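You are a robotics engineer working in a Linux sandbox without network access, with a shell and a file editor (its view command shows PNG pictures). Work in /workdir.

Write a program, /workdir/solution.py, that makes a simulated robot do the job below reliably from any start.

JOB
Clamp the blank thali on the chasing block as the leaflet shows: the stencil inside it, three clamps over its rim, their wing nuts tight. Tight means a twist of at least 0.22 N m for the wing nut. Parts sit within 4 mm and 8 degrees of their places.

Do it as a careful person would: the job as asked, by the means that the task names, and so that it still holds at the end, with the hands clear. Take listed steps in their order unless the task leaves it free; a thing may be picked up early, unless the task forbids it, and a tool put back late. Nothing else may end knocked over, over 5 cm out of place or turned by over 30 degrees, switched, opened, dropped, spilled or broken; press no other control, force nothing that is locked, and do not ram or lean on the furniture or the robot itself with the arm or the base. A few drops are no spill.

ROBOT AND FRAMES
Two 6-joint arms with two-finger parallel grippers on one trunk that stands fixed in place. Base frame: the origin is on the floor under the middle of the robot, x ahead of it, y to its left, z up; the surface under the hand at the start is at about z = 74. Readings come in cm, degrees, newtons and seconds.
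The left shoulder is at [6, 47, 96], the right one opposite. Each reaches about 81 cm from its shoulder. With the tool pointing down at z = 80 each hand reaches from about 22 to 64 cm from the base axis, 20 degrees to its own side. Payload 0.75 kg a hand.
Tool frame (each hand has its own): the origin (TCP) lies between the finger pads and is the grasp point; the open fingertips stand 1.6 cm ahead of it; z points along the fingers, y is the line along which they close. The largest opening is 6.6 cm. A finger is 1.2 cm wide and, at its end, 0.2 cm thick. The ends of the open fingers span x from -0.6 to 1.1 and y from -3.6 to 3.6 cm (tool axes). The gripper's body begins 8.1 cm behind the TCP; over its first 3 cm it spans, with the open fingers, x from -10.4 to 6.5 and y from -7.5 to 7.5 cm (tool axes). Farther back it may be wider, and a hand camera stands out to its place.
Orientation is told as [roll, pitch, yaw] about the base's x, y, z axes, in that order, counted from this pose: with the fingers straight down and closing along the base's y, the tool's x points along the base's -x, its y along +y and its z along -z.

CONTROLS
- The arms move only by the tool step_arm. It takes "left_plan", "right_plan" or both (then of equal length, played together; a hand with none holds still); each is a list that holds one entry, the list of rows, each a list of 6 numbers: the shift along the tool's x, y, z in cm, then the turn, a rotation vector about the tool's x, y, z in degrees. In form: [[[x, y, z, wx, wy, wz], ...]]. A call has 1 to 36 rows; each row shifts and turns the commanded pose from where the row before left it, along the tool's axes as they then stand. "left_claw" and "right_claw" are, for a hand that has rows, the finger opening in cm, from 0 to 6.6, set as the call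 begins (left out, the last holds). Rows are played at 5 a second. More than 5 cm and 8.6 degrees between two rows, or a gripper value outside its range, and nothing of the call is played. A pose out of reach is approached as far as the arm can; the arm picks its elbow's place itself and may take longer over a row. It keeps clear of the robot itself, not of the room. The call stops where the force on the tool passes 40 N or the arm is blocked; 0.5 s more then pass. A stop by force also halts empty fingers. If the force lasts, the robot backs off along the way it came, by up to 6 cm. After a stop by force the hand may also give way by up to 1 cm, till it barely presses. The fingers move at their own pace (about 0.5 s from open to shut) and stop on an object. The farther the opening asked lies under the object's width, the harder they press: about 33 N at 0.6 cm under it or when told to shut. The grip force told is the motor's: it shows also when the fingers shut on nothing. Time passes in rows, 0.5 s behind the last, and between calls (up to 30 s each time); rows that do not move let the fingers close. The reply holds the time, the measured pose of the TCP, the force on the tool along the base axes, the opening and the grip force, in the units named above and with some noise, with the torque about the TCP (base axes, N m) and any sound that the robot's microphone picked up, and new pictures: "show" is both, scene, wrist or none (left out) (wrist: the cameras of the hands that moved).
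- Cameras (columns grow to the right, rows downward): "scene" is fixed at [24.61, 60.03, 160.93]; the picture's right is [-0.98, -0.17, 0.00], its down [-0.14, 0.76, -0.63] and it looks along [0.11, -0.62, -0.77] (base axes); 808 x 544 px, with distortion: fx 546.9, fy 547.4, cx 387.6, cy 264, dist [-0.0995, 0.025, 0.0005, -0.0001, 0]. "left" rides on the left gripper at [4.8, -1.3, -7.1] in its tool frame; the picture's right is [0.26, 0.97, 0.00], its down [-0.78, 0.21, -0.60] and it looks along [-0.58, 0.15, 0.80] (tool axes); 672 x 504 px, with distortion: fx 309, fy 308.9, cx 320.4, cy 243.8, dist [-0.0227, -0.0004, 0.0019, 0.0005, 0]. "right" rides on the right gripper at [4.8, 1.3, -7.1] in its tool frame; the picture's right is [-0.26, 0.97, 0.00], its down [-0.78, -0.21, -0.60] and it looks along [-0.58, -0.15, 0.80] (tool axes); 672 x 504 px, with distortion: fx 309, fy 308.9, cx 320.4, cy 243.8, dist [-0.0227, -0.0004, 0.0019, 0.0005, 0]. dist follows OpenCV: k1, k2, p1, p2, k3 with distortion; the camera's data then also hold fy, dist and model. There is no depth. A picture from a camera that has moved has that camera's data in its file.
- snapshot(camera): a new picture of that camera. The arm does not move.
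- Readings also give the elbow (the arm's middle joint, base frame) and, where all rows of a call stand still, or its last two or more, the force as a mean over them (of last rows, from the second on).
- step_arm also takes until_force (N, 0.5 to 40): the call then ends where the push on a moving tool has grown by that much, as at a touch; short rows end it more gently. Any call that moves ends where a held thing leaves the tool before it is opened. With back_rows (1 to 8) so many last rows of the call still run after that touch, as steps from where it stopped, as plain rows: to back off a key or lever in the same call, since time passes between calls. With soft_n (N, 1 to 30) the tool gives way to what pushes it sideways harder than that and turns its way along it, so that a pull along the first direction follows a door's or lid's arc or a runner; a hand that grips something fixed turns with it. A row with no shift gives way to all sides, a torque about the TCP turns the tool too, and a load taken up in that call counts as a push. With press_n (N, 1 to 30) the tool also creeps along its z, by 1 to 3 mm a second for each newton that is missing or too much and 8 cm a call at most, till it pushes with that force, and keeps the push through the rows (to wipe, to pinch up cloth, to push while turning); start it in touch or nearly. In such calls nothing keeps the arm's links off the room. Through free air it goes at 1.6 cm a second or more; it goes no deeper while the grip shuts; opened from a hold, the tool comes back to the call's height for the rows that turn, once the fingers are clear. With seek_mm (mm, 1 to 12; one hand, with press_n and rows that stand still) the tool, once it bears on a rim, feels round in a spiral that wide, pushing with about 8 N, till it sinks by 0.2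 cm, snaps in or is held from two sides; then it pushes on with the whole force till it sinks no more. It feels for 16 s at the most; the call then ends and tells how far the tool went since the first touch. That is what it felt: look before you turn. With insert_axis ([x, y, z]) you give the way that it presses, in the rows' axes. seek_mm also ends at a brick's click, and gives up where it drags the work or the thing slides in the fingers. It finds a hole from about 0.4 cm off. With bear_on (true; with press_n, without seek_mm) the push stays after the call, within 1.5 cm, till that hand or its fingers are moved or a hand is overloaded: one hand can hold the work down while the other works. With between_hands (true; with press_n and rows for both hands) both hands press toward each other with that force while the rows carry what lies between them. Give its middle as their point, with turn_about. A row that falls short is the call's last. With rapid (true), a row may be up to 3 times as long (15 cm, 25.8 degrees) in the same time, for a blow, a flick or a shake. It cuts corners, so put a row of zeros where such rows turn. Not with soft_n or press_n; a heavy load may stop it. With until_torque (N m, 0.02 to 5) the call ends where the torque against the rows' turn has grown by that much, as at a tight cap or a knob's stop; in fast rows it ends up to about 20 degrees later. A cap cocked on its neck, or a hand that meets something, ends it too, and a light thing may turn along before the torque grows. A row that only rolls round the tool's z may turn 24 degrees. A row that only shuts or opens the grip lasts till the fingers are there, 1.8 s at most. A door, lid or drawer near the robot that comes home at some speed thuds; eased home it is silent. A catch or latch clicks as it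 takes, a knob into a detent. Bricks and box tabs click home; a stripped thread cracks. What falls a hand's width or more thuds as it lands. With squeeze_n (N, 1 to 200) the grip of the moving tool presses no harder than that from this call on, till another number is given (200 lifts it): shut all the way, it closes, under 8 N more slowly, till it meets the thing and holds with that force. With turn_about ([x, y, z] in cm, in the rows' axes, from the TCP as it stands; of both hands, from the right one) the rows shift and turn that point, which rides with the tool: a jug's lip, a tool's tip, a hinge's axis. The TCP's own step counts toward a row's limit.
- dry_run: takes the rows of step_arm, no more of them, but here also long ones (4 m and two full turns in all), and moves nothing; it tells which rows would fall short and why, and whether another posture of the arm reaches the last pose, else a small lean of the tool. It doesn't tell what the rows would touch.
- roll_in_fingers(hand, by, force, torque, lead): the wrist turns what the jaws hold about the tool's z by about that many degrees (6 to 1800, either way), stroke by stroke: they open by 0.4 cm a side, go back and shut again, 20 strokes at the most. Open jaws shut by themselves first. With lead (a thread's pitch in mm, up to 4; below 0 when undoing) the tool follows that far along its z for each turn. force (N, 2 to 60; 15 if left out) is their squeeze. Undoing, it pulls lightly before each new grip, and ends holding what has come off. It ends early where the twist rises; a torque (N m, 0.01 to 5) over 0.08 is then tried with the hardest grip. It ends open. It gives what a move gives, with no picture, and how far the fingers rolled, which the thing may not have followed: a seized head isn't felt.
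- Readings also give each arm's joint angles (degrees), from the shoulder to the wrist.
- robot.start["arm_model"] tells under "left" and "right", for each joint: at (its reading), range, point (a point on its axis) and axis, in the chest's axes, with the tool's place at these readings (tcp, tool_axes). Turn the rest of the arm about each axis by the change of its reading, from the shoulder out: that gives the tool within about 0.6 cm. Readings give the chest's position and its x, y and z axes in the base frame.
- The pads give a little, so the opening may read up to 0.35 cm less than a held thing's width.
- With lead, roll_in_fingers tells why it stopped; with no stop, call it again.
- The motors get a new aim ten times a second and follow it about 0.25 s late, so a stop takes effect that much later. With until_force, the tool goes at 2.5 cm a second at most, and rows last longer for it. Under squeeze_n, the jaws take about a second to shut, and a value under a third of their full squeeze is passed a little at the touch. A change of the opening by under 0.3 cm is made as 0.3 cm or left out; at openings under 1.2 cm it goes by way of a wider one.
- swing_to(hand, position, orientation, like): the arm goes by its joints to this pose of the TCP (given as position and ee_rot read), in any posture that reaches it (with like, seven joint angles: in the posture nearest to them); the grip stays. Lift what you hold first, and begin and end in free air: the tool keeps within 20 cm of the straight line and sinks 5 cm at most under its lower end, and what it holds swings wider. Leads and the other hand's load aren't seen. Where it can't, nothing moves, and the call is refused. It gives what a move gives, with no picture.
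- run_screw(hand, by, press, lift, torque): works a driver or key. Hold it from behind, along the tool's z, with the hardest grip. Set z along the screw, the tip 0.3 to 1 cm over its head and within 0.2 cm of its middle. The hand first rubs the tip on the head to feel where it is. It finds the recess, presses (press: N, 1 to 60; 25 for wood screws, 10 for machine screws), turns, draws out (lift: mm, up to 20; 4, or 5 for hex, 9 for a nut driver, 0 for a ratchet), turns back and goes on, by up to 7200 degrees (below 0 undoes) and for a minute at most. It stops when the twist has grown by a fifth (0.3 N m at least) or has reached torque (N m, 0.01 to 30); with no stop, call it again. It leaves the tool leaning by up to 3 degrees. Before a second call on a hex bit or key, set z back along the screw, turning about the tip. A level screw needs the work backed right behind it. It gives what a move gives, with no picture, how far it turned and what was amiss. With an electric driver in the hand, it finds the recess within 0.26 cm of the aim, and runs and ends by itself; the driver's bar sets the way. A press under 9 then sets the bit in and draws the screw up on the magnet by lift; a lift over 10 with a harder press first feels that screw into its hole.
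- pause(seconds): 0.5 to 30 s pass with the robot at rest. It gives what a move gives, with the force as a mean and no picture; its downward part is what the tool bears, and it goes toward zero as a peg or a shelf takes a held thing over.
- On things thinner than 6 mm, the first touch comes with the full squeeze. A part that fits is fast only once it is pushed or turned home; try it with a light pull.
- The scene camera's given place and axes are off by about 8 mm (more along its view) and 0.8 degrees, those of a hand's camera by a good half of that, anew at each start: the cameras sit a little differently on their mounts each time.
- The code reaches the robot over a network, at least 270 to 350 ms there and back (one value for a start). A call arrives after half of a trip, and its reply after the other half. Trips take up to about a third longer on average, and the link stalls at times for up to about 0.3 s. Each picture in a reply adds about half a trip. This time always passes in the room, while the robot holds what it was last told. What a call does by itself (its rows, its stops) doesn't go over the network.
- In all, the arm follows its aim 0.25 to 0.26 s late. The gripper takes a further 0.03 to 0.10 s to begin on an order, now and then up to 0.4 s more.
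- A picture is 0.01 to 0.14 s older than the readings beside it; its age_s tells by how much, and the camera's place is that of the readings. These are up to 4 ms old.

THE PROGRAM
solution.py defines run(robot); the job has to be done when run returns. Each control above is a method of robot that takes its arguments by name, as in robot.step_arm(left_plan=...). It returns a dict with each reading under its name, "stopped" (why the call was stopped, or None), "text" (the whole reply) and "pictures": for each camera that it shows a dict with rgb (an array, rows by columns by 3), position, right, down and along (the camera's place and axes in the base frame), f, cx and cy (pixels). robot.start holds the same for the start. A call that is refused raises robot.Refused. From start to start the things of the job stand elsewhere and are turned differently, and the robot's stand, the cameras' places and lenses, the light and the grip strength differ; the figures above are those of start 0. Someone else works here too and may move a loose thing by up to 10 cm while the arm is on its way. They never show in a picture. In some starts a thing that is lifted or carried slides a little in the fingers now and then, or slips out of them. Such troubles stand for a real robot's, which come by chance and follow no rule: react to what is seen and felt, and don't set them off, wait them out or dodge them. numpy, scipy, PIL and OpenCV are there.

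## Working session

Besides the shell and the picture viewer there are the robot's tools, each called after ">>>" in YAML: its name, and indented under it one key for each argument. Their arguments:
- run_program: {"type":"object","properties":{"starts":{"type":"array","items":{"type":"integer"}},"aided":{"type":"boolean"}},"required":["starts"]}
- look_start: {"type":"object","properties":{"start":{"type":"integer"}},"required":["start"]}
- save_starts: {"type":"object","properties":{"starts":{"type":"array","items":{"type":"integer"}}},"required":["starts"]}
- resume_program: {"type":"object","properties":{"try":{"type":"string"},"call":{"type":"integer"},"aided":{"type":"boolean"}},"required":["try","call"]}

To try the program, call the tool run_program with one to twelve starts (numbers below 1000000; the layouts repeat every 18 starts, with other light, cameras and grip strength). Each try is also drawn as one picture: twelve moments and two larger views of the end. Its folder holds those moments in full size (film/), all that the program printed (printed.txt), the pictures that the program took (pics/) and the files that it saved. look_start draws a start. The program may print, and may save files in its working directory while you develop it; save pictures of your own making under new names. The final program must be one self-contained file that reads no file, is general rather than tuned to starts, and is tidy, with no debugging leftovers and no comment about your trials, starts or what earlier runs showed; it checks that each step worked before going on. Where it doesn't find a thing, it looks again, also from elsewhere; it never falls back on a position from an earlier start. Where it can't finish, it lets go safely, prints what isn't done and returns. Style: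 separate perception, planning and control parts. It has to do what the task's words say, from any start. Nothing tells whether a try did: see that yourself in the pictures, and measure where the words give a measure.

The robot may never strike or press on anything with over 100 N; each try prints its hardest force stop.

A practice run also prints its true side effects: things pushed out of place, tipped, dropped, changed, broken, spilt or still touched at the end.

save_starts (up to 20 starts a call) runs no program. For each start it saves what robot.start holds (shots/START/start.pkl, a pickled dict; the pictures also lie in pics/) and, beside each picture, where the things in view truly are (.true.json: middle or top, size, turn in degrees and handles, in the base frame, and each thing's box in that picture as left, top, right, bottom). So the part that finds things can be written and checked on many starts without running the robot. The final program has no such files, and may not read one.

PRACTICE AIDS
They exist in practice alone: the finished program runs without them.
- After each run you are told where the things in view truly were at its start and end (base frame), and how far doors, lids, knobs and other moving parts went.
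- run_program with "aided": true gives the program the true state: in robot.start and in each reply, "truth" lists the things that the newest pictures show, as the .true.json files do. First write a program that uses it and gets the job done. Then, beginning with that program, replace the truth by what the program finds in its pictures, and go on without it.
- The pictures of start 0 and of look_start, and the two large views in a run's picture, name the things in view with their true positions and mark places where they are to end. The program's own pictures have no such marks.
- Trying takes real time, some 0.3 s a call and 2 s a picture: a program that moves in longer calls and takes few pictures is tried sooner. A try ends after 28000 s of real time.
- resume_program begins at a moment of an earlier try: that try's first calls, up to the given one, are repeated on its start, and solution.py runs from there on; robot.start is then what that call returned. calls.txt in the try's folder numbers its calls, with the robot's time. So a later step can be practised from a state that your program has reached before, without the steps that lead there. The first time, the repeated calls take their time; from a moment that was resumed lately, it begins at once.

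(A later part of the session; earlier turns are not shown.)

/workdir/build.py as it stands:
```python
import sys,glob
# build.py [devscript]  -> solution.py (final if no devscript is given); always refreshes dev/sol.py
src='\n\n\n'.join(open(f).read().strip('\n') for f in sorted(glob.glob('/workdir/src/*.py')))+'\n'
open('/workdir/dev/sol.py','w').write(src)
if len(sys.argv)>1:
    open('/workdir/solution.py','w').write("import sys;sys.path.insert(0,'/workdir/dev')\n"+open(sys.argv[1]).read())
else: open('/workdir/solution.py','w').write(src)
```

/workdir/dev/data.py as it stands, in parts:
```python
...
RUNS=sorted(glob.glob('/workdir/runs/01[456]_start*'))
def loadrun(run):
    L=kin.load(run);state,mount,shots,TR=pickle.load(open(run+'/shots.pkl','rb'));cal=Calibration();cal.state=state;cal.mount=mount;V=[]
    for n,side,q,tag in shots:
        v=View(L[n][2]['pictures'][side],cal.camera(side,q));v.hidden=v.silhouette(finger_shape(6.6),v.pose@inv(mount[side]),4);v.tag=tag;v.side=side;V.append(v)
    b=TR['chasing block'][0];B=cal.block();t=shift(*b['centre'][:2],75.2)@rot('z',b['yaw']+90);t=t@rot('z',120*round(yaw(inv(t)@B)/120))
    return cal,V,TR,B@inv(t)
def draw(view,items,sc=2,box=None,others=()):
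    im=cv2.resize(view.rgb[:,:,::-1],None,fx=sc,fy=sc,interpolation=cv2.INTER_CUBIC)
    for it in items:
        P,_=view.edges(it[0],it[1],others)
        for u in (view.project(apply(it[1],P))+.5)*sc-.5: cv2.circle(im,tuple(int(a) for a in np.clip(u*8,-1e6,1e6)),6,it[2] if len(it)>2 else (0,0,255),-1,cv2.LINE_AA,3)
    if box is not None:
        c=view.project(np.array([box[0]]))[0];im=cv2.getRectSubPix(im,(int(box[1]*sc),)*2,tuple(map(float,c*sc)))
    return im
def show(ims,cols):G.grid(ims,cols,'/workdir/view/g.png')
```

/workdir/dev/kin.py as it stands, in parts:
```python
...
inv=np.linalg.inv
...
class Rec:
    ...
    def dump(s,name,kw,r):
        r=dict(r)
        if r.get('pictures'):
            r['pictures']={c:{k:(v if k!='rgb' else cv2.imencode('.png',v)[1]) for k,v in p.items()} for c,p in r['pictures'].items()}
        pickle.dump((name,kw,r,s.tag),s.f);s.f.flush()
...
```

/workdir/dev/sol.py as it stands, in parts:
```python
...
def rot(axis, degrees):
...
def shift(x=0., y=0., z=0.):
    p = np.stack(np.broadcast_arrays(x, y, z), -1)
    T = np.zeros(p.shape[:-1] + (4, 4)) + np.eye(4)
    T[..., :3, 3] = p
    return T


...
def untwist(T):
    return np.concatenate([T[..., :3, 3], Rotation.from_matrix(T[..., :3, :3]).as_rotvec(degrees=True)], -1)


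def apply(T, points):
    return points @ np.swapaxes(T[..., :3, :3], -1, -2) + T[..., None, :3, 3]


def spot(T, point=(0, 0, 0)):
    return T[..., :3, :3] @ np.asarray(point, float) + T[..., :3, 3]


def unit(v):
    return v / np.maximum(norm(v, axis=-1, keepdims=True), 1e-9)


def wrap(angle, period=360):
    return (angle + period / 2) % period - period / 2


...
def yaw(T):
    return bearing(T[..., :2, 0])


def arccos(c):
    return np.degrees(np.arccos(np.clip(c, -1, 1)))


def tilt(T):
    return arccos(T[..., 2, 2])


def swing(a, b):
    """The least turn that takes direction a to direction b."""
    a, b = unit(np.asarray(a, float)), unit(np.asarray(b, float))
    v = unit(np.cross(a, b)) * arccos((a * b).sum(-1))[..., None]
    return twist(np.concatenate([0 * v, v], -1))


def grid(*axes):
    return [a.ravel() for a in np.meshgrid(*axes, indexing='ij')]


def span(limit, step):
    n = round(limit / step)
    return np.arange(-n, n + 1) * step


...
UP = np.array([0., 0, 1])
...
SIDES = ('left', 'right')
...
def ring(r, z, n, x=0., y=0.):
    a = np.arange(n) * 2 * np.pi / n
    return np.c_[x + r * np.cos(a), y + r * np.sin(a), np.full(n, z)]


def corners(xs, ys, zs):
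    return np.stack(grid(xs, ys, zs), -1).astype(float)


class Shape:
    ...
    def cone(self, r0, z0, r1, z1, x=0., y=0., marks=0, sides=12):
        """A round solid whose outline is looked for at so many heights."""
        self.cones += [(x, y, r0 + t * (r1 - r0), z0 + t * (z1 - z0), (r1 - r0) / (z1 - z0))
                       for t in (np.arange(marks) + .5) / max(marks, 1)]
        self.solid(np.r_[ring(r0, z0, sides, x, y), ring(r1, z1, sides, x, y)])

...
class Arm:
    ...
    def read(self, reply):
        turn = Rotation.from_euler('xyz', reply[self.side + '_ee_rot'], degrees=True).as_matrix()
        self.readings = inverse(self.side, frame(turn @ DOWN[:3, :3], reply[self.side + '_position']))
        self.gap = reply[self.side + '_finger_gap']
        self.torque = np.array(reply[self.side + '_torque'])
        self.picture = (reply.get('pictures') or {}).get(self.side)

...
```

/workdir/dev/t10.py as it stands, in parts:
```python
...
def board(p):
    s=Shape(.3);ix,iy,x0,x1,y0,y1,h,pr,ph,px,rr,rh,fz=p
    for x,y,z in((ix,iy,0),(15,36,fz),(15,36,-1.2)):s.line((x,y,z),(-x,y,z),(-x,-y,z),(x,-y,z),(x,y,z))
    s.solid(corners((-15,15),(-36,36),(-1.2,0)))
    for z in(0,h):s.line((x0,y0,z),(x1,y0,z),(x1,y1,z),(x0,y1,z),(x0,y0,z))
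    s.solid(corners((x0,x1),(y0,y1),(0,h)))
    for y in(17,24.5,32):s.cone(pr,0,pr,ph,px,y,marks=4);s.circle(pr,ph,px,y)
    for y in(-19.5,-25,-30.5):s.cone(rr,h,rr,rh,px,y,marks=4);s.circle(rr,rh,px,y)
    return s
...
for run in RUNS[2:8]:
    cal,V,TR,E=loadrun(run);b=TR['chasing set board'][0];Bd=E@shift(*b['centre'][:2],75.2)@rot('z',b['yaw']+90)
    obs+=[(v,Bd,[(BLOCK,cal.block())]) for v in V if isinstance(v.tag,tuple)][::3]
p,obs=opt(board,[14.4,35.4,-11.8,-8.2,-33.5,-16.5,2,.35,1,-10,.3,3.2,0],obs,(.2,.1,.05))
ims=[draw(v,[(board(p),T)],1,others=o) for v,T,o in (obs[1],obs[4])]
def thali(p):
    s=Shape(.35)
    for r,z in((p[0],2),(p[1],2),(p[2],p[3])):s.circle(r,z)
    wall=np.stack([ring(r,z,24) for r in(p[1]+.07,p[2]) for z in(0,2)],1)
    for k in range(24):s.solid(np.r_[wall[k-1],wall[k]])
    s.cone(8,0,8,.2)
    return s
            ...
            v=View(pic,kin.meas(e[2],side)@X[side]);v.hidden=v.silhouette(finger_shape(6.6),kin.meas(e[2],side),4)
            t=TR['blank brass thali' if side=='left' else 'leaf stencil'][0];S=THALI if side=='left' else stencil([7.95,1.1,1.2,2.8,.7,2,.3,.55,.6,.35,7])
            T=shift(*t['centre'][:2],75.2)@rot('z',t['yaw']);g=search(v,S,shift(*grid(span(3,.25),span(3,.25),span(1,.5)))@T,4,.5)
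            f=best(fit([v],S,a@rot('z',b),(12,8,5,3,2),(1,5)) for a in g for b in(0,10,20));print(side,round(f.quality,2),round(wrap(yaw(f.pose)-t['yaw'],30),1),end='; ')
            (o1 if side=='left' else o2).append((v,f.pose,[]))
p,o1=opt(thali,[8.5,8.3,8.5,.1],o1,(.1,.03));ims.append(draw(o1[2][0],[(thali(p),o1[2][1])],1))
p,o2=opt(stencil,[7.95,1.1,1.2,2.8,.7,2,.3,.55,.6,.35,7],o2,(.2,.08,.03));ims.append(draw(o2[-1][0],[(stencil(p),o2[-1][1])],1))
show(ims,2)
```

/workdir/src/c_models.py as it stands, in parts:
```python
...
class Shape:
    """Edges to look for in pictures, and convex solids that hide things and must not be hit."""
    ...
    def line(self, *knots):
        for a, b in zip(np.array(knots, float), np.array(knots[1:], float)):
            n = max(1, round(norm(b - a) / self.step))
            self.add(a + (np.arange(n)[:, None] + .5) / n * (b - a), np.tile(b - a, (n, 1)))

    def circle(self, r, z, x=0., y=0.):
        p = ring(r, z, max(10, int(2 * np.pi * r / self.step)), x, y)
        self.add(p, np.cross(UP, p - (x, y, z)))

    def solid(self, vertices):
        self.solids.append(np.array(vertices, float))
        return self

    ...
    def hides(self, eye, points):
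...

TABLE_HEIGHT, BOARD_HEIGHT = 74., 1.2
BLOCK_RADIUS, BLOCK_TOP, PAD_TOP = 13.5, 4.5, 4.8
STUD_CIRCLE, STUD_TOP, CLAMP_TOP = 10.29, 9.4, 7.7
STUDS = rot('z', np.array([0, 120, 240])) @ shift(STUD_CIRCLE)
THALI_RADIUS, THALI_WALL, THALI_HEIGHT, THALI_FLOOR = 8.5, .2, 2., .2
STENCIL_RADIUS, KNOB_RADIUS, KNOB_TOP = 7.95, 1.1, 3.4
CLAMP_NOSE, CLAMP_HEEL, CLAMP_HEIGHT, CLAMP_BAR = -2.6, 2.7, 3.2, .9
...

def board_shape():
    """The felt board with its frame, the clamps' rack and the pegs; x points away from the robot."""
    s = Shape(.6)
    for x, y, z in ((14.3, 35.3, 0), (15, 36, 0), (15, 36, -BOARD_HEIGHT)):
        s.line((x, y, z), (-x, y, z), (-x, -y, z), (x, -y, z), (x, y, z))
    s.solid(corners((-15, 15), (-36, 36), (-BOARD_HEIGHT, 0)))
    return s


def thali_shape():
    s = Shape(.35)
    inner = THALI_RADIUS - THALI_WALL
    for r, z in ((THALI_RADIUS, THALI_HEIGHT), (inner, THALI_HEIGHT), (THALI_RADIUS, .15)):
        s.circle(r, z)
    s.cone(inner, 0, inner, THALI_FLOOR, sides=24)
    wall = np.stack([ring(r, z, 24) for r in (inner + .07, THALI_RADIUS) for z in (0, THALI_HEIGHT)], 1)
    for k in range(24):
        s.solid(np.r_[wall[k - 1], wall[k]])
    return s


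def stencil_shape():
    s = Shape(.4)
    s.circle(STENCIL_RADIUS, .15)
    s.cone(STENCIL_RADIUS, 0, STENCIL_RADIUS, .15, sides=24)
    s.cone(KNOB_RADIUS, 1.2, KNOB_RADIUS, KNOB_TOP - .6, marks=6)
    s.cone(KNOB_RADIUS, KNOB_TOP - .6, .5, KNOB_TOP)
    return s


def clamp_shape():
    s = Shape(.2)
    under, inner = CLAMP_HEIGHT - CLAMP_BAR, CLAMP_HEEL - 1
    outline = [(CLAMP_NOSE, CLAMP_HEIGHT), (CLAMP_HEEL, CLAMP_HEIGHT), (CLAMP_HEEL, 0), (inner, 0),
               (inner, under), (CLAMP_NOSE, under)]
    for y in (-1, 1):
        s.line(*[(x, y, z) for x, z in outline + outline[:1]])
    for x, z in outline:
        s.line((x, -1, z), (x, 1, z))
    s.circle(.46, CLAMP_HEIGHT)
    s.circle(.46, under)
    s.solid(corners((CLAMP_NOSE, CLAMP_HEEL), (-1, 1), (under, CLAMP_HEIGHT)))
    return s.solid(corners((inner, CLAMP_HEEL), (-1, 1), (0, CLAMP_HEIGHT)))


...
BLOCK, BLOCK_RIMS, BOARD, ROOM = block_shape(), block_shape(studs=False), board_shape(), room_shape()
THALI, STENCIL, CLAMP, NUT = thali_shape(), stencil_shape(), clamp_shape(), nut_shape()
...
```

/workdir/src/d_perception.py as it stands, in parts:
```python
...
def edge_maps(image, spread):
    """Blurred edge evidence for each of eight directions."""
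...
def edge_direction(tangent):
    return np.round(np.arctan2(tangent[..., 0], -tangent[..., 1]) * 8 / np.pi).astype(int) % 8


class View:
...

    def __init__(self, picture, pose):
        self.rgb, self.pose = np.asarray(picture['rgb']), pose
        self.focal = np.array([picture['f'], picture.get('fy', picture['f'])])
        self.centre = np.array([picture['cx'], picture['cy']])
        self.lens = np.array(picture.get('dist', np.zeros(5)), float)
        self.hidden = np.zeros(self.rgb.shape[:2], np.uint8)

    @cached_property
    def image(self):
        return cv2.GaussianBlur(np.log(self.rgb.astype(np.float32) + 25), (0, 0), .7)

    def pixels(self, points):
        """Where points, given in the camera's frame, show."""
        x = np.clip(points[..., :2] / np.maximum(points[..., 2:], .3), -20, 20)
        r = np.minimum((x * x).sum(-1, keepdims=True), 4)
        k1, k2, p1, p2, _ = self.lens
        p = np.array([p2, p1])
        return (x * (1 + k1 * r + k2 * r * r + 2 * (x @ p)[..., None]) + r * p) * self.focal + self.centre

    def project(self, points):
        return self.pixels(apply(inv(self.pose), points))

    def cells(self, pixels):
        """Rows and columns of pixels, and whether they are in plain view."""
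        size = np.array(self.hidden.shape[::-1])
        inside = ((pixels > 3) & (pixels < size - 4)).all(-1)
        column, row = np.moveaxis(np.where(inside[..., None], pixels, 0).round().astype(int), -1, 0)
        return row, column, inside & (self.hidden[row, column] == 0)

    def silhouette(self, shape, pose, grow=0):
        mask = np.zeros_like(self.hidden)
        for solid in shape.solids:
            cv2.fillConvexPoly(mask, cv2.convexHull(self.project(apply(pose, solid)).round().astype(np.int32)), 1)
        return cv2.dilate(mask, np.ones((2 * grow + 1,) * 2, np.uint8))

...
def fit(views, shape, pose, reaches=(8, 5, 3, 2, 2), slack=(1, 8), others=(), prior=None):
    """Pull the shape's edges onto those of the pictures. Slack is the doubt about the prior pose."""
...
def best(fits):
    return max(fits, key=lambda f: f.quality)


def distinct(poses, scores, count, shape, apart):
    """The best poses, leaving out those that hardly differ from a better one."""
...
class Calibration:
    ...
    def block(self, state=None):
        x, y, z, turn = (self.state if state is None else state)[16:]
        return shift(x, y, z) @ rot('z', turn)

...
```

View /workdir/view/g.png

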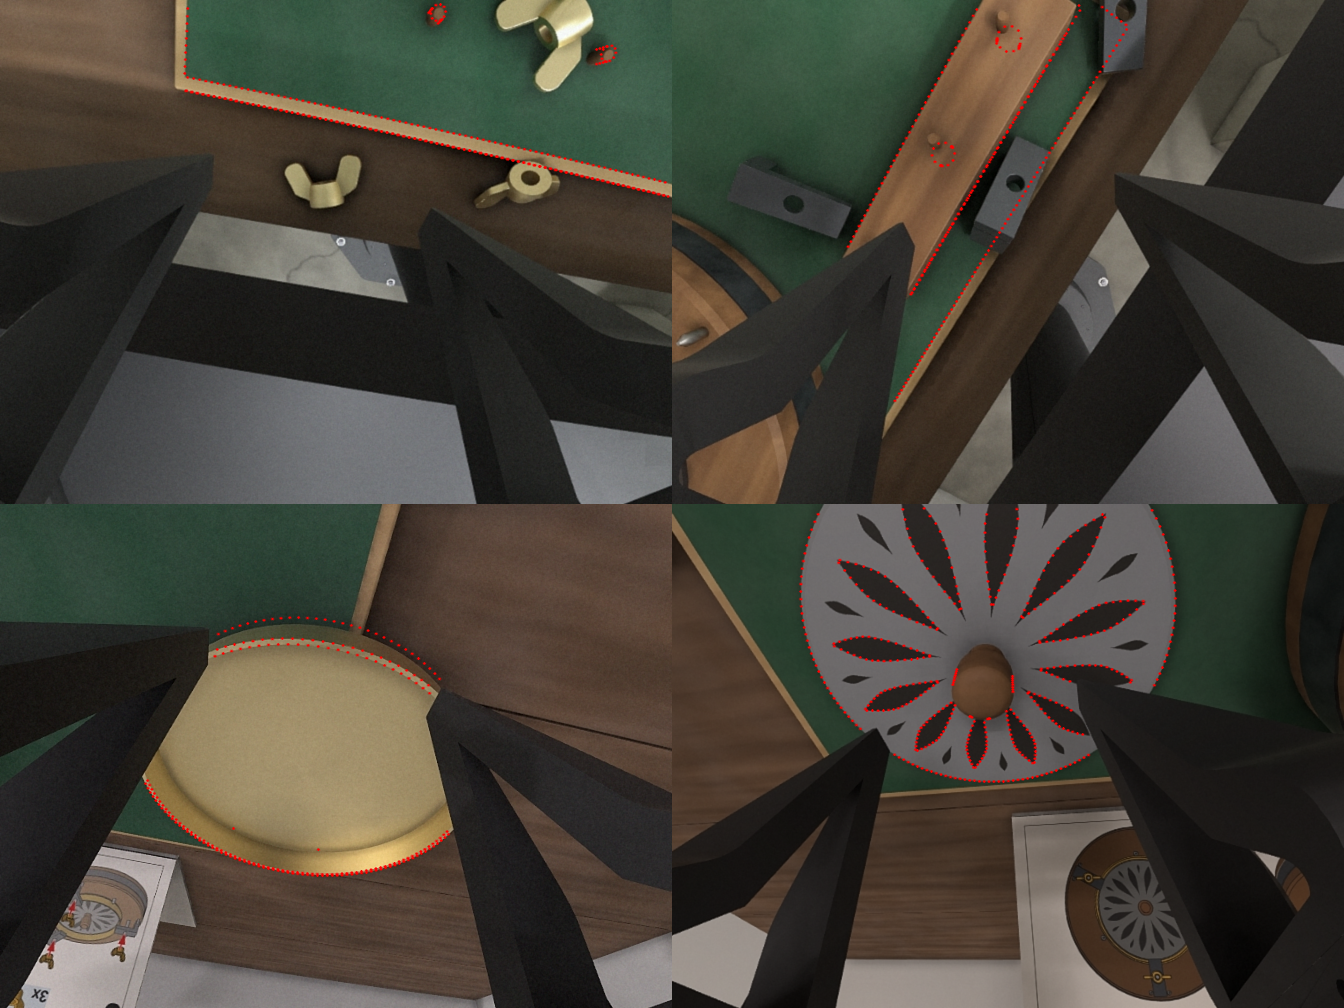

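```bash
cd /workdir/dev; python3 - <<'E'
s=open('t10.py').read()
s=s.replace("((ix,iy,0),(15,36,fz),(15,36,-1.2))","((ix,iy,0),(15,36,fz))").replace("(-19.5,-25,-30.5)","(-19,-25,-31)")
s=s.replace("[14.4,35.4,-11.8,-8.2,-33.5,-16.5,2,.35,1,-10,.3,3.2,0],obs,(.2,.1,.05)","[14.4,35.4,-11.9,-8.1,-33.5,-16.5,2.2,.3,.8,-10,.3,3.2,-.1],obs,(.1,.05)")
s=s.replace("[8.5,8.3,8.5,.1]","[8.5,8.3,8.2,.1]").replace("for r in(p[1]+.07,p[2]) for z in(0,2)","for r,z in((p[2]-.15,0),(p[2],0),(p[1]+.04,2),(p[0],2))").replace("s.cone(8,0,8,.2)","s.cone(7.8,0,7.8,.2)")
s=s.replace("p,o2=opt","#").replace("print(side,round","(side,round").replace(",end='; ')",")")
s=s.replace("show(ims,2)","show([cv2.resize(i,None,fx=.7,fy=.7,interpolation=cv2.INTER_AREA) for i in ims[1:]],2)")
open('t10.py','w').write(s)
E
python3 t10.py; cat > t11.py <<'E'
from data import *
def lg(c):return np.log(np.asarray(c,float)+12)
def feat(l):return np.stack([l[...,0]-l[...,1],l[...,1]-l[...,2],l.mean(-1)],-1)
for run in RUNS:
  cal,V,TR,E=loadrun(run);b=TR['chasing set board'][0];Bd=E@shift(*b['centre'][:2],75.2)@rot('z',b['yaw']+90);out=[]
  def col(P,side):
    a=[]
    for v in V:
        if v.tag=='survey' and v.side==side:r,c,ok=v.cells(v.project(P));a+=list(v.rgb[r,c][ok])
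    return feat(lg(np.median(a,0)))
  f=lambda a:' '.join('%5.2f'%x for x in a)
  for side,sg in(('left',1),('right',-1)):
    felt=col(apply(Bd,corners(span(3,1)-3,span(8,1)+26*sg,[0])),side);tab=col(apply(Bd,corners(span(10,1),span(2,1)+43*sg,[-1.2])),side)
    fr=col(apply(Bd,corners([-14.7],span(10,1)+24*sg,[0])),side)
    disc=col(apply(E,ring(7.4 if sg<0 else 5,75.3,30,*TR['leaf stencil' if sg<0 else 'blank brass thali'][0]['centre'][:2])),side)
    out+=[f(felt),f(tab),f(fr),f(disc)]
  print(run[-2:],' |'.join(out))
E
python3 t11.py
```

```text
0.1 0.796 [14.4, 35.4, -11.9, -8.1, -33.5, -16.5, 2.2, 0.3, 0.8, -10.0, 0.2, 3.3, -1.0]
0.05 0.808 [14.4, 35.4, -11.85, -8.05, -33.55, -16.5, 2.25, 0.3, 0.8, -10.0, 0.2, 3.3, -1.05]
0.1 0.748 [8.5, 8.3, 8.3, 0.1]
0.03 0.778 [8.5, 8.3, 8.33, 0.13]
12 -0.37  0.20  4.48 | 0.19  0.16  4.71 | 0.15  0.24  5.14 | 0.07  0.24  5.28 |-0.39  0.18  4.71 | 0.17  0.14  4.97 | 0.14  0.24  5.22 |-0.05 -0.07  5.34
14 -0.32  0.20  4.48 | 0.22  0.16  4.73 | 0.16  0.25  5.06 | 0.10  0.25  5.22 |-0.32  0.15  4.47 | 0.20  0.13  4.74 | 0.16  0.24  5.05 |-0.02 -0.06  5.19
18 -0.37  0.23  4.45 | 0.18  0.20  4.67 | 0.14  0.30  5.07 | 0.06  0.29  5.16 |-0.35  0.23  4.51 | 0.22  0.20  4.72 | 0.18  0.24  4.62 |-0.01  0.00  5.19
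19 -0.34  0.24  4.41 | 0.17  0.17  4.55 | 0.15  0.29  4.92 | 0.06  0.30  5.12 |-0.31  0.11  4.28 | 0.15  0.15  4.65 | 0.13  0.27  4.86 |-0.05 -0.04  5.15
20 -0.38  0.15  4.33 | 0.15  0.14  4.55 | 0.11  0.24  4.98 | 0.03  0.23  5.07 |-0.39  0.21  4.46 | 0.18  0.18  4.69 | 0.14  0.27  4.99 |-0.04 -0.03  5.13
21 -0.30  0.24  4.30 | 0.23  0.21  4.49 | 0.18  0.31  5.01 | 0.10  0.31  5.08 |-0.36  0.25  4.60 | 0.20  0.21  4.78 | 0.17  0.25  4.96 |-0.02  0.01  5.23
22 -0.37  0.20  4.24 | 0.18  0.19  4.54 | 0.14  0.30  5.02 | 0.07  0.28  5.01 |-0.42  0.20  4.49 | 0.16  0.15  4.73 | 0.11  0.14  4.61 |-0.07 -0.04  5.16
23 -0.37  0.18  4.26 | 0.20  0.14  4.45 | 0.15  0.26  4.98 | 0.08  0.25  5.03 |-0.38  0.16  4.57 | 0.19  0.12  4.84 | 0.14  0.21  5.10 |-0.04 -0.07  5.25
24 -0.33  0.24  4.56 | 0.20  0.21  4.72 | 0.16  0.27  5.22 | 0.08  0.29  5.23 |-0.39  0.22  4.63 | 0.18  0.19  4.86 | 0.14  0.26  5.16 |-0.04 -0.02  5.31
25 -0.31  0.23  4.56 | 0.22  0.19  4.75 | 0.23  0.23  4.34 | 0.09  0.28  5.23 |-0.39  0.22  4.43 | 0.19  0.17  4.62 | 0.14  0.26  5.02 |-0.04 -0.03  5.10
26 -0.37  0.17  4.44 | 0.16  0.16  4.63 | 0.11  0.22  5.11 | 0.04  0.24  5.15 |-0.38  0.19  4.55 | 0.19  0.15  4.76 | 0.16  0.24  5.08 |-0.04 -0.05  5.19
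27 -0.35  0.17  4.84 | 0.17  0.12  4.98 | 0.15  0.21  4.54 | 0.03  0.20  5.50 |-0.41  0.11  4.54 | 0.13  0.09  4.80 | 0.08  0.21  4.43 |-0.09 -0.10  5.26
28 -0.27  0.27  4.39 | 0.28  0.24  4.58 | 0.25  0.32  5.03 | 0.17  0.34  5.13 |-0.39  0.21  4.60 | 0.18  0.14  4.84 | 0.14  0.25  5.05 |-0.03 -0.04  5.28
29 -0.41  0.18  4.22 | 0.14  0.15  4.46 | 0.09  0.25  4.94 | 0.02  0.25  5.00 |-0.37  0.22  4.51 | 0.19  0.18  4.70 | 0.16  0.26  4.92 |-0.03 -0.02  5.17
31 -0.33  0.26  4.38 | 0.14  0.46  4.88 | 0.19  0.34  4.99 | 0.12  0.31  5.14 |-0.33  0.24  4.62 | 0.24  0.21  4.86 | 0.19  0.25  4.86 | 0.01  0.00  5.26
33 -0.39  0.18  4.39 | 0.16  0.15  4.59 | 0.12  0.24  5.04 | 0.03  0.25  5.17 |-0.38  0.21  4.56 | 0.19  0.17  4.77 | 0.12  0.28  5.16 |-0.03 -0.03  5.25
34 -0.35  0.24  4.58 | 0.19  0.20  4.77 | 0.14  0.27  5.19 | 0.06  0.28  5.30 |-0.37  0.21  4.56 | 0.17  0.19  4.91 | 0.14  0.27  5.25 |-0.04 -0.01  5.34
35 -0.39  0.22  4.48 | 0.18  0.20  4.66 | 0.14  0.27  5.18 | 0.05  0.27  5.22 |-0.40  0.22  4.54 | 0.17  0.19  4.75 | 0.13  0.27  5.14 |-0.05 -0.02  5.17
```

View /workdir/view/g.png

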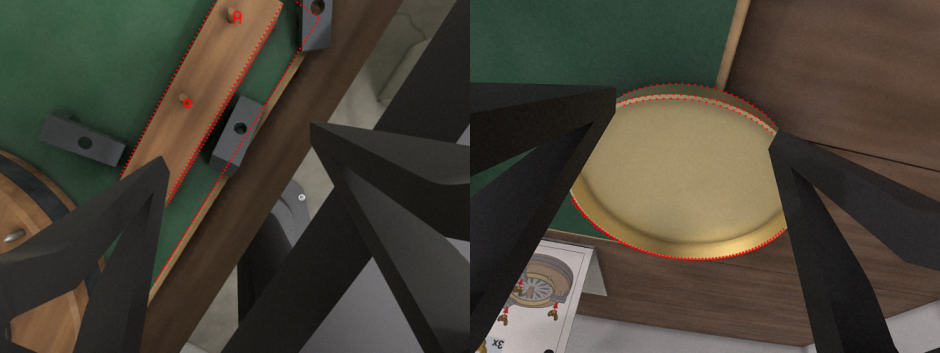

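```bash
cd /workdir; python3 - <<'E'
s=open('src/c_models.py').read()
a=s.index('def board_shape');b=s.index('def clamp_shape')
s=s[:a]+'''def board_shape():
    """The felt board with its frame, the rack and the pegs; x points away from the robot."""
    s = Shape(.5)
    for (x0, x1), (y0, y1), z in (((-14.4, 14.4), (-35.4, 35.4), 0), (*RACK, 0), (*RACK, RACK_HEIGHT)):
        s.line((x0, y0, z), (x1, y0, z), (x1, y1, z), (x0, y1, z), (x0, y0, z))
    s.solid(corners((-15, 15), (-36, 36), (-BOARD_HEIGHT, 0)))
    s.solid(corners(*RACK, (0, RACK_HEIGHT)))
    s.solid(corners((-10.3, -9.7), (-32, -18), (RACK_HEIGHT, 3.2)))
    for y in (17, 24.5, 32):
        s.cone(.3, 0, .3, .8, -10, y, sides=8)
        s.circle(.3, .8, -10, y)
    return s


def thali_shape():
    s = Shape(.35)
    inner = THALI_RADIUS - THALI_WALL
    for r, z in ((THALI_RADIUS, THALI_HEIGHT), (inner, THALI_HEIGHT), (8.33, .13)):
        s.circle(r, z)
    s.cone(8.1, 0, 8.1, THALI_FLOOR, sides=24)
    section = ((8.15, 0), (8.33, 0), (inner + .04, THALI_HEIGHT), (THALI_RADIUS, THALI_HEIGHT))
    wall = np.stack([ring(r, z, 24) for r, z in section], 1)
    for k in range(24):
        s.solid(np.r_[wall[k - 1], wall[k]])
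    return s


def stencil_shape(leaves=True):
    s = Shape(.4)
    s.circle(STENCIL_RADIUS, .15)
    s.cone(STENCIL_RADIUS, 0, STENCIL_RADIUS, .15, sides=24)
    s.cone(.75, .15, .75, 1.4)
    s.cone(KNOB_RADIUS, 1.4, KNOB_RADIUS, 2.85, marks=8)
    s.cone(KNOB_RADIUS, 2.85, .7, KNOB_TOP)
    leaf = np.array([(2.4, 0, .15), (3.5, .3, .15), (4.5, .5, .15), (5.3, .57, .15), (6.1, .35, .15), (6.92, 0, .15)])
    for angle in range(0, 360 * leaves, LEAF_PITCH):
        for sign in (-1, 1):
            s.line(*apply(rot('z', angle), leaf * (1, sign, 1)))
    return s


'''+s[b:]
s=s.replace("STENCIL_RADIUS, KNOB_RADIUS, KNOB_TOP = 7.95, 1.1, 3.4","STENCIL_RADIUS, KNOB_RADIUS, KNOB_TOP, LEAF_PITCH = 7.95, 1.18, 3.4, 30")
s=s.replace("TABLE_HEIGHT, BOARD_HEIGHT = 74., 1.2\n","TABLE_HEIGHT, BOARD_HEIGHT = 74., 1.2\nRACK, RACK_HEIGHT = ((-11.85, -8.1), (-33.5, -16.5)), 2.2\n")
open('src/c_models.py','w').write(s)
s=open('src/d_perception.py').read()
s=s.replace('''    def __init__(self, picture, pose):
        self.rgb, self.pose = np.asarray(picture['rgb']), pose''','''    def __init__(self, picture, pose, cast=0.):
        self.rgb, self.pose, self.cast = np.asarray(picture['rgb']), pose, cast''')
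s=s.replace('''    def pixels(self, points):''','''    @cached_property
    def tones(self):
        """Red over green, green over blue and brightness, less the camera's cast."""
        r, g, b = np.moveaxis(cv2.GaussianBlur(np.log(self.rgb.astype(np.float32) + 12), (0, 0), 1.2), -1, 0)
        return np.stack([r - g, g - b, (r + g + b) / 3], -1) - np.float32(self.cast)

    def pixels(self, points):''')
open('src/d_perception.py','w').write(s)
E
cat > src/e_finding.py <<'E'
# ======================================================================================
# Perception: finding the things on the table
# ======================================================================================

@dataclass(frozen=True)
class Colour:
    hue: tuple
    tolerance: tuple
    brightness: tuple

    def likeness(self, tones):
        low, high = self.brightness
        bright = np.clip(np.minimum(tones[..., 2] - low, high - tones[..., 2]) / .2 + .5, 0, 1)
        off = (((tones[..., :2] - self.hue) / self.tolerance) ** 2).sum(-1)
        return (bright / (1 + off ** 2)).astype(np.float32)


FELT = Colour((-.37, .2), (.17, .15), (3.5, 5.2))
BRASS = Colour((.04, .28), (.075, .14), (4.45, 6))
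STEEL = Colour((-.04, -.04), (.08, .09), (4.7, 6))
BLACK_STEEL = Colour((-.04, -.06), (.11, .12), (3, 5))


def colour_cast(views):
    """How far a camera's picture of the felt is from the felt's known tone."""
    tones = np.concatenate([v.tones[::3, ::3].reshape(-1, 3) + v.cast for v in views])
    return np.median(tones[FELT.likeness(tones) > .3], 0) - (*FELT.hue, 4.5)


class TableMap:
    """The table from above: how well each spot has shown a colour, over several views."""
    CELL = .25

    def __init__(self, views, height, others):
        self.x, self.y = np.meshgrid(np.arange(15, 80, self.CELL), np.arange(-66, 60, self.CELL), indexing='ij')
        self.height = height
        points = np.stack([self.x, self.y, np.full(self.x.shape, height)], -1)
        self.samples = []
        for view in views:
            seen = apply(inv(view.pose), points)
            row, column, shown = view.cells(view.pixels(seen))
            for shape, pose in others:
                shown &= view.silhouette(shape, pose, 2)[row, column] == 0
            steep = (view.pose[2, 3] - height) / norm(seen, axis=-1)
            self.samples.append((view.tones[row, column], shown * (seen[..., 2] > 1) * steep ** 4))

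    def likeness(self, colour):
        weight = sum(w for _, w in self.samples)
        return sum(colour.likeness(tones) * w for tones, w in self.samples) / (weight + .05)

    def peaks(self, colour, radius, count, surround=1.):
        """Best places and scores for a blob of this colour and size."""
        likeness = self.likeness(colour)
        x, y = np.meshgrid(*[span(2 * radius, self.CELL)] * 2)
        inner, outer = np.hypot(x, y) < radius, np.abs(np.hypot(x, y) - 1.75 * radius) < .25 * radius
        score = cv2.filter2D(likeness, -1, inner / inner.sum() - surround * outer / outer.sum())
        found = []
        for _ in range(count):
            i = np.unravel_index(score.argmax(), score.shape)
            found.append((np.array([self.x[i], self.y[i], self.height]), score[i]))
            score[np.hypot(self.x - self.x[i], self.y - self.y[i]) < 1.9 * radius] = -1
        return found


def find_board(views, block):
    """The board's pose: the felt's outline first, then its edges in all views."""
    others = [(BLOCK, block)]
    table = TableMap(views, block[2, 3], others)
    felt = cv2.morphologyEx((table.likeness(FELT) > .5).astype(np.uint8), cv2.MORPH_OPEN, np.ones((4, 4))) > 0
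    felt &= np.hypot(table.x - block[0, 3], table.y - block[1, 3]) < 52
    (x, y), (a, b), angle = cv2.minAreaRect(np.c_[table.x[felt], table.y[felt]].astype(np.float32))
    guess = shift(x, y, block[2, 3]) @ rot('z', wrap(angle + 90 * (a > b), 180))
    return best(fit(views, BOARD, guess, reaches, ((2, 2, .02), (.02, .02, 3)), others)
                for reaches in ((16, 10, 6, 4, 3), (6, 4, 3)))


class Templates:
    """A small part's look from every side, for finding its pose without a guess."""
    SCALE, DISTANCE, HALF = 8, 16., 42

    def __init__(self, shape):
        k = np.arange(190) + .5
        sides = spot(rot('z', 137.508 * k) @ rot('y', arccos(1 - 2 * k / len(k))), UP)
        backdrop = np.c_[np.stack(grid(span(3.6, .2), span(3.6, .2)), -1), np.full(37 * 37, self.DISTANCE)]
        rolls = rot('z', np.arange(0, 360, 12))
        records = []
        for M in shift(z=self.DISTANCE) @ swing(sides, -UP) @ shift(*-shape.middle):
            inside = backdrop[shape.hides(spot(inv(M)), apply(inv(M), 2 * backdrop))]
            poses = rolls @ shift(*-inside[:, :2].mean(0)) @ M
            points, tangents = shape.edges(spot(inv(M)))
            some = np.linspace(0, len(points) - 1, 64).astype(int)
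            at, ahead = (self.flat(apply(poses, p[some])) for p in (points, points + .05 * tangents))
            body = inside[np.linspace(0, len(inside) - 1, 32).astype(int)] - (*inside[:, :2].mean(0), 0)
            records.append((poses, self.index(at) + edge_direction(ahead - at) * (2 * self.HALF + 1) ** 2,
                            self.index(self.flat(apply(rolls, body))), np.full(len(rolls), .04 * len(inside))))
        self.poses, self.edges, self.bodies, self.areas = map(np.concatenate, zip(*records))

    def flat(self, points):
        return points[..., :2] / points[..., 2:] * self.DISTANCE * self.SCALE

    def index(self, at):
        at = at.round().astype(np.int32) + self.HALF
        return at[..., 1] * (2 * self.HALF + 1) + at[..., 0]

    def guesses(self, view, place, colour):
        """Poses and scores for a part whose blob has its middle at the place."""
        axes = view.pose @ swing(UP, spot(inv(view.pose), place))
        distance = norm(place - spot(view.pose))
        x, y = np.meshgrid(*[np.arange(-self.HALF, self.HALF + 1) / self.SCALE] * 2)
        at = view.project(apply(axes, np.stack([x, y, np.full(x.shape, distance)], -1)))
        shown = view.cells(at)[2]
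        patch, tones = (cv2.remap(image, at.astype(np.float32), None, cv2.INTER_LINEAR, borderMode=cv2.BORDER_REPLICATE)
                        for image in (view.image, view.tones))
        edges, blob = (edge_maps(patch, 2) * shown).ravel(), colour.likeness(tones) * shown
        area = blob[np.hypot(x, y) < 3.2].sum() / self.SCALE ** 2
        steps = np.stack(grid(span(6, 2), span(6, 2)), -1)
        scores = []
        for offset in self.index(steps) - self.index(np.zeros(2)):
            shared = blob.ravel()[self.bodies + offset].mean(1) * self.areas
            scores.append(edges[self.edges + offset].mean(1) + .5 * shared / (self.areas + area - shared))
        moves = steps[np.argmax(scores, 0)] / self.SCALE
        return axes @ shift(*moves.T, distance - self.DISTANCE) @ self.poses, np.max(scores, 0)


def blob_middle(views, place, colour):
    """The point that the views' blobs of this colour, near the place, agree on."""
    A, b = .03 * np.eye(3), .03 * place
    for view in views:
        likeness = colour.likeness(view.tones) * (view.hidden == 0)
        scale = view.focal[0] / norm(place - spot(view.pose))
        likeness = cv2.morphologyEx(likeness, cv2.MORPH_OPEN, np.ones((int(.4 * scale) + 1,) * 2))
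        rows, columns = np.nonzero(likeness > .3)
        at = view.project(place[None])[0]
        for _ in range(5):
            w = likeness[rows, columns] * (np.hypot(columns - at[0], rows - at[1]) < 3.2 * scale)
            at = (np.array([columns @ w, rows @ w]) + at) / (w.sum() + 1)
        ray = unit(view.pose[:3, :3] @ np.r_[(at - view.centre) / view.focal, 1])
        across = np.eye(3) - np.outer(ray, ray)
        A, b = A + across, b + across @ spot(view.pose)
    return np.linalg.solve(A, b)


def coverage(views, shape, pose, colour):
    """The share of the shape's outline that shows its colour."""
    inside = [colour.likeness(v.tones[(v.silhouette(shape, pose) > 0) & (v.hidden == 0)]) for v in views]
    return sum(x.sum() for x in inside) / (sum(len(x) for x in inside) + 20)


def small_part_in(views, shape, templates, colour, place, others):
    """A clamp's or nut's pose, from two or more close views of the place."""
    place = blob_middle(views, place, colour)
    guesses = np.concatenate([distinct(*templates.guesses(view, place, colour), 12, shape, .6) for view in views[-3:]])
    rough = sorted((fit(views, shape, guess, (10, 6, 4), (.8, 15)) for guess in guesses), key=lambda f: -f.quality)
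    fine = [fit(views, shape, f.pose, (6, 4, 3, 2, 2), (.5, 10), others) for f in rough[:6]]
    for f in fine:
        f.quality *= min(1., .4 + coverage(views, shape, f.pose, colour))
    return best(fine)
E
python3 build.py dev/x1.py; cat > dev/t12.py <<'E'
from data import *
import time,sys
t0=time.time();TP={'wing nut':(NUT,Templates(NUT),BRASS),'step clamp':(CLAMP,Templates(CLAMP),BLACK_STEEL)};print(time.time()-t0)
ims=[];res=[];pix={k:[] for k in TP}
for run in RUNS[int(sys.argv[1])::2]:
    cal,V,TR,E=loadrun(run)
    for side in SIDES:
        c=colour_cast([v for v in V if v.side==side and v.tag=='survey'])
        for v in V:
            if v.side==side:v.cast=c;v.__dict__.pop('tones',0)
    S=[v for v in V if v.tag in('survey','block')];B=cal.block()
    t0=time.time();f=find_board(S,B);b=TR['chasing set board'][0];Bd=E@shift(*b['centre'][:2],75.2)@rot('z',b['yaw']+90)
    out=f"{run[-2:]} board {f.quality:.2f} {untwist(inv(Bd)@f.pose)[[0,1,5]]} "
    M=TableMap(S,76,[(BLOCK,B)])
    for n,c in(('blank brass thali',BRASS),('leaf stencil',STEEL)):
        p=M.peaks(c,8,2,.3);out+=f"{norm(p[0][0][:2]-spot(E,TR[n][0]['centre'])[:2]):.1f} {p[0][1]:.2f} {p[1][1]:.2f} | "
    for name,(shape,tp,col) in TP.items():
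        for t in TR[name]:
            vs=[v for v in V if isinstance(v.tag,tuple) and v.tag[1]==t['centre']]
            if not vs:continue
            c=spot(E,t['centre']);t0=time.time();g=small_part_in(vs,shape,tp,col,c*[1,1,0]+[.6,-.6,75.8],[(BLOCK,B),(BOARD,f.pose)])
            e=norm(spot(g.pose,shape.middle)-c);dt=tilt(g.pose)-t['tilt'];dy=wrap(yaw(inv(E)@g.pose)-t['yaw'],180 if shape is NUT else 360)
            out+=f"{g.quality:.2f}"+(f"({e:.1f} {dt:.0f} {dy:.0f})" if e>.4 or abs(dt)>4 or abs(dy)>4 else '')+' '
            res.append((run,name,t['centre'],g.pose,f.pose,B))
            if e>.5 or abs(dt)>6 or abs(dy)>6 or g.quality<.45:ims+=[draw(v,[(shape,g.pose)],1.5,(c,150)) for v in vs]
            else:pix[name]+=[v.tones[v.silhouette(shape,g.pose)>0][::7] for v in vs]
    print(out,round(time.time()-t0,1),flush=True)
for k,p in pix.items():print(k,np.percentile(np.concatenate(p),[5,25,50,75,95],axis=0).T)
pickle.dump((res,ims),open(f'parts{sys.argv[1]}.pkl','wb'))
E
cd dev; export OMP_NUM_THREADS=1 OPENBLAS_NUM_THREADS=1; python3 t12.py 0 > o0.txt 2>&1 & python3 t12.py 1 > o1.txt 2>&1; wait; cat o0.txt o1.txt
```

```text
0.38967108726501465
12 board 0.72 [ 0.04 -0.03  0.01] 0.1 0.93 0.11 | 0.5 0.69 0.33 | 0.67 0.74 0.63 0.77 0.64(0.2 0 -180) 0.66  0.9
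18 board 0.75 [ 0.04 -0.11  0.05] 0.1 0.95 0.11 | 0.2 0.74 0.44 | 0.78 0.76 0.79 0.76 0.87 0.72  0.9
20 board 0.84 [ 0.03 -0.02  0.02] 0.2 0.94 0.17 | 0.4 0.68 0.32 | 0.78 0.79 0.74 0.77 0.79 0.66  1.0
22 board 0.75 [0.04 0.01 0.04] 0.1 0.94 0.16 | 0.4 0.72 0.34 | 0.79 0.76 0.78 0.71 0.81 0.87  0.9
24 board 0.78 [ 0.07 -0.1   0.06] 0.2 0.95 0.12 | 0.1 0.74 0.40 | 0.63 0.68 0.73 0.78 0.64(0.3 -1 180) 0.78(0.2 1 -180)  0.8
26 board 0.75 [ 0.03 -0.    0.04] 0.3 0.94 0.16 | 0.4 0.73 0.33 | 0.72 0.76 0.68 0.76 0.81 0.81  0.9
28 board 0.75 [-0.02 -0.06 -0.03] 0.2 0.95 0.11 | 0.2 0.75 0.48 | 0.73 0.75 0.83 0.79 0.72 0.62(0.2 -8 -1)  0.9
31 board 0.72 [ 0.07 -0.04  0.2 ] 0.1 0.93 0.10 | 0.3 0.78 0.63 | 0.73 0.79 0.79 0.73 0.75 0.70  0.8
34 board 0.78 [ 0.02 -0.06  0.13] 0.4 0.95 0.12 | 0.7 0.71 0.39 | 0.75 0.70 0.71 0.82 0.81(0.5 -0 -1) 0.90(0.5 0 -0)  0.8
wing nut [[-0.08  0.01  0.05  0.07  0.15]
 [ 0.05  0.23  0.27  0.3   0.4 ]
 [ 4.3   4.81  5.13  5.32  5.6 ]]
step clamp [[-0.15 -0.07 -0.05 -0.02  0.1 ]
 [-0.07 -0.05 -0.03  0.02  0.14]
 [ 3.71  4.16  4.4   4.56  4.83]]
0.3815789222717285
14 board 0.77 [ 0.06 -0.06 -0.01] 0.2 0.95 0.12 | 0.3 0.76 0.47 | 0.62 0.77 0.79 0.74 0.80 0.75(0.2 1 -180)  0.9
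19 board 0.67 [ 0.05 -0.05 -0.02] 0.1 0.94 0.11 | 0.3 0.78 0.40 | 0.77 0.70 0.64 0.82 0.68(0.1 0 -180) 0.69  0.8
21 board 0.79 [ 0.03 -0.06  0.  ] 0.2 0.94 0.18 | 0.4 0.72 0.33 | 0.80 0.82 0.71 0.76 0.74 0.69  0.9
23 board 0.76 [ 0.03 -0.05  0.01] 0.2 0.93 0.11 | 0.3 0.74 0.33 | 0.78 0.75 0.84 0.80 0.58 0.63  0.9
25 board 0.67 [ 0.19  0.1  -0.3 ] 0.2 0.92 0.11 | 0.5 0.73 0.47 | 0.80 0.71(0.5 -2 0) 0.72 0.86 0.66 0.81  0.8
27 board 0.68 [ 0.03 -0.06  0.04] 0.1 0.78 0.17 | 0.2 0.74 0.36 | 0.78 0.64 0.83 0.50(2.4 125 1) 0.86 0.88  0.8
29 board 0.77 [ 0.07  0.   -0.02] 0.2 0.93 0.16 | 0.2 0.72 0.34 | 0.83 0.73 0.77 0.74 0.44(1.5 126 -3) 0.63  0.9
33 board 0.70 [-0.01 -0.05  0.14] 0.2 0.94 0.11 | 0.3 0.74 0.54 | 0.64 0.73 0.67 0.67 0.80 0.64(0.5 1 0)  0.8
35 board 0.81 [0.08 0.04 0.02] 0.2 0.93 0.15 | 0.3 0.72 0.37 | 0.74 0.80 0.80 0.75 0.80 0.80  0.8
wing nut [[-0.11  0.    0.04  0.06  0.16]
 [ 0.06  0.23  0.27  0.31  0.41]
 [ 4.3   4.8   5.14  5.33  5.63]]
step clamp [[-0.15 -0.07 -0.06 -0.    0.11]
 [-0.06 -0.05 -0.03  0.03  0.14]
 [ 3.57  4.06  4.37  4.54  4.79]]
```

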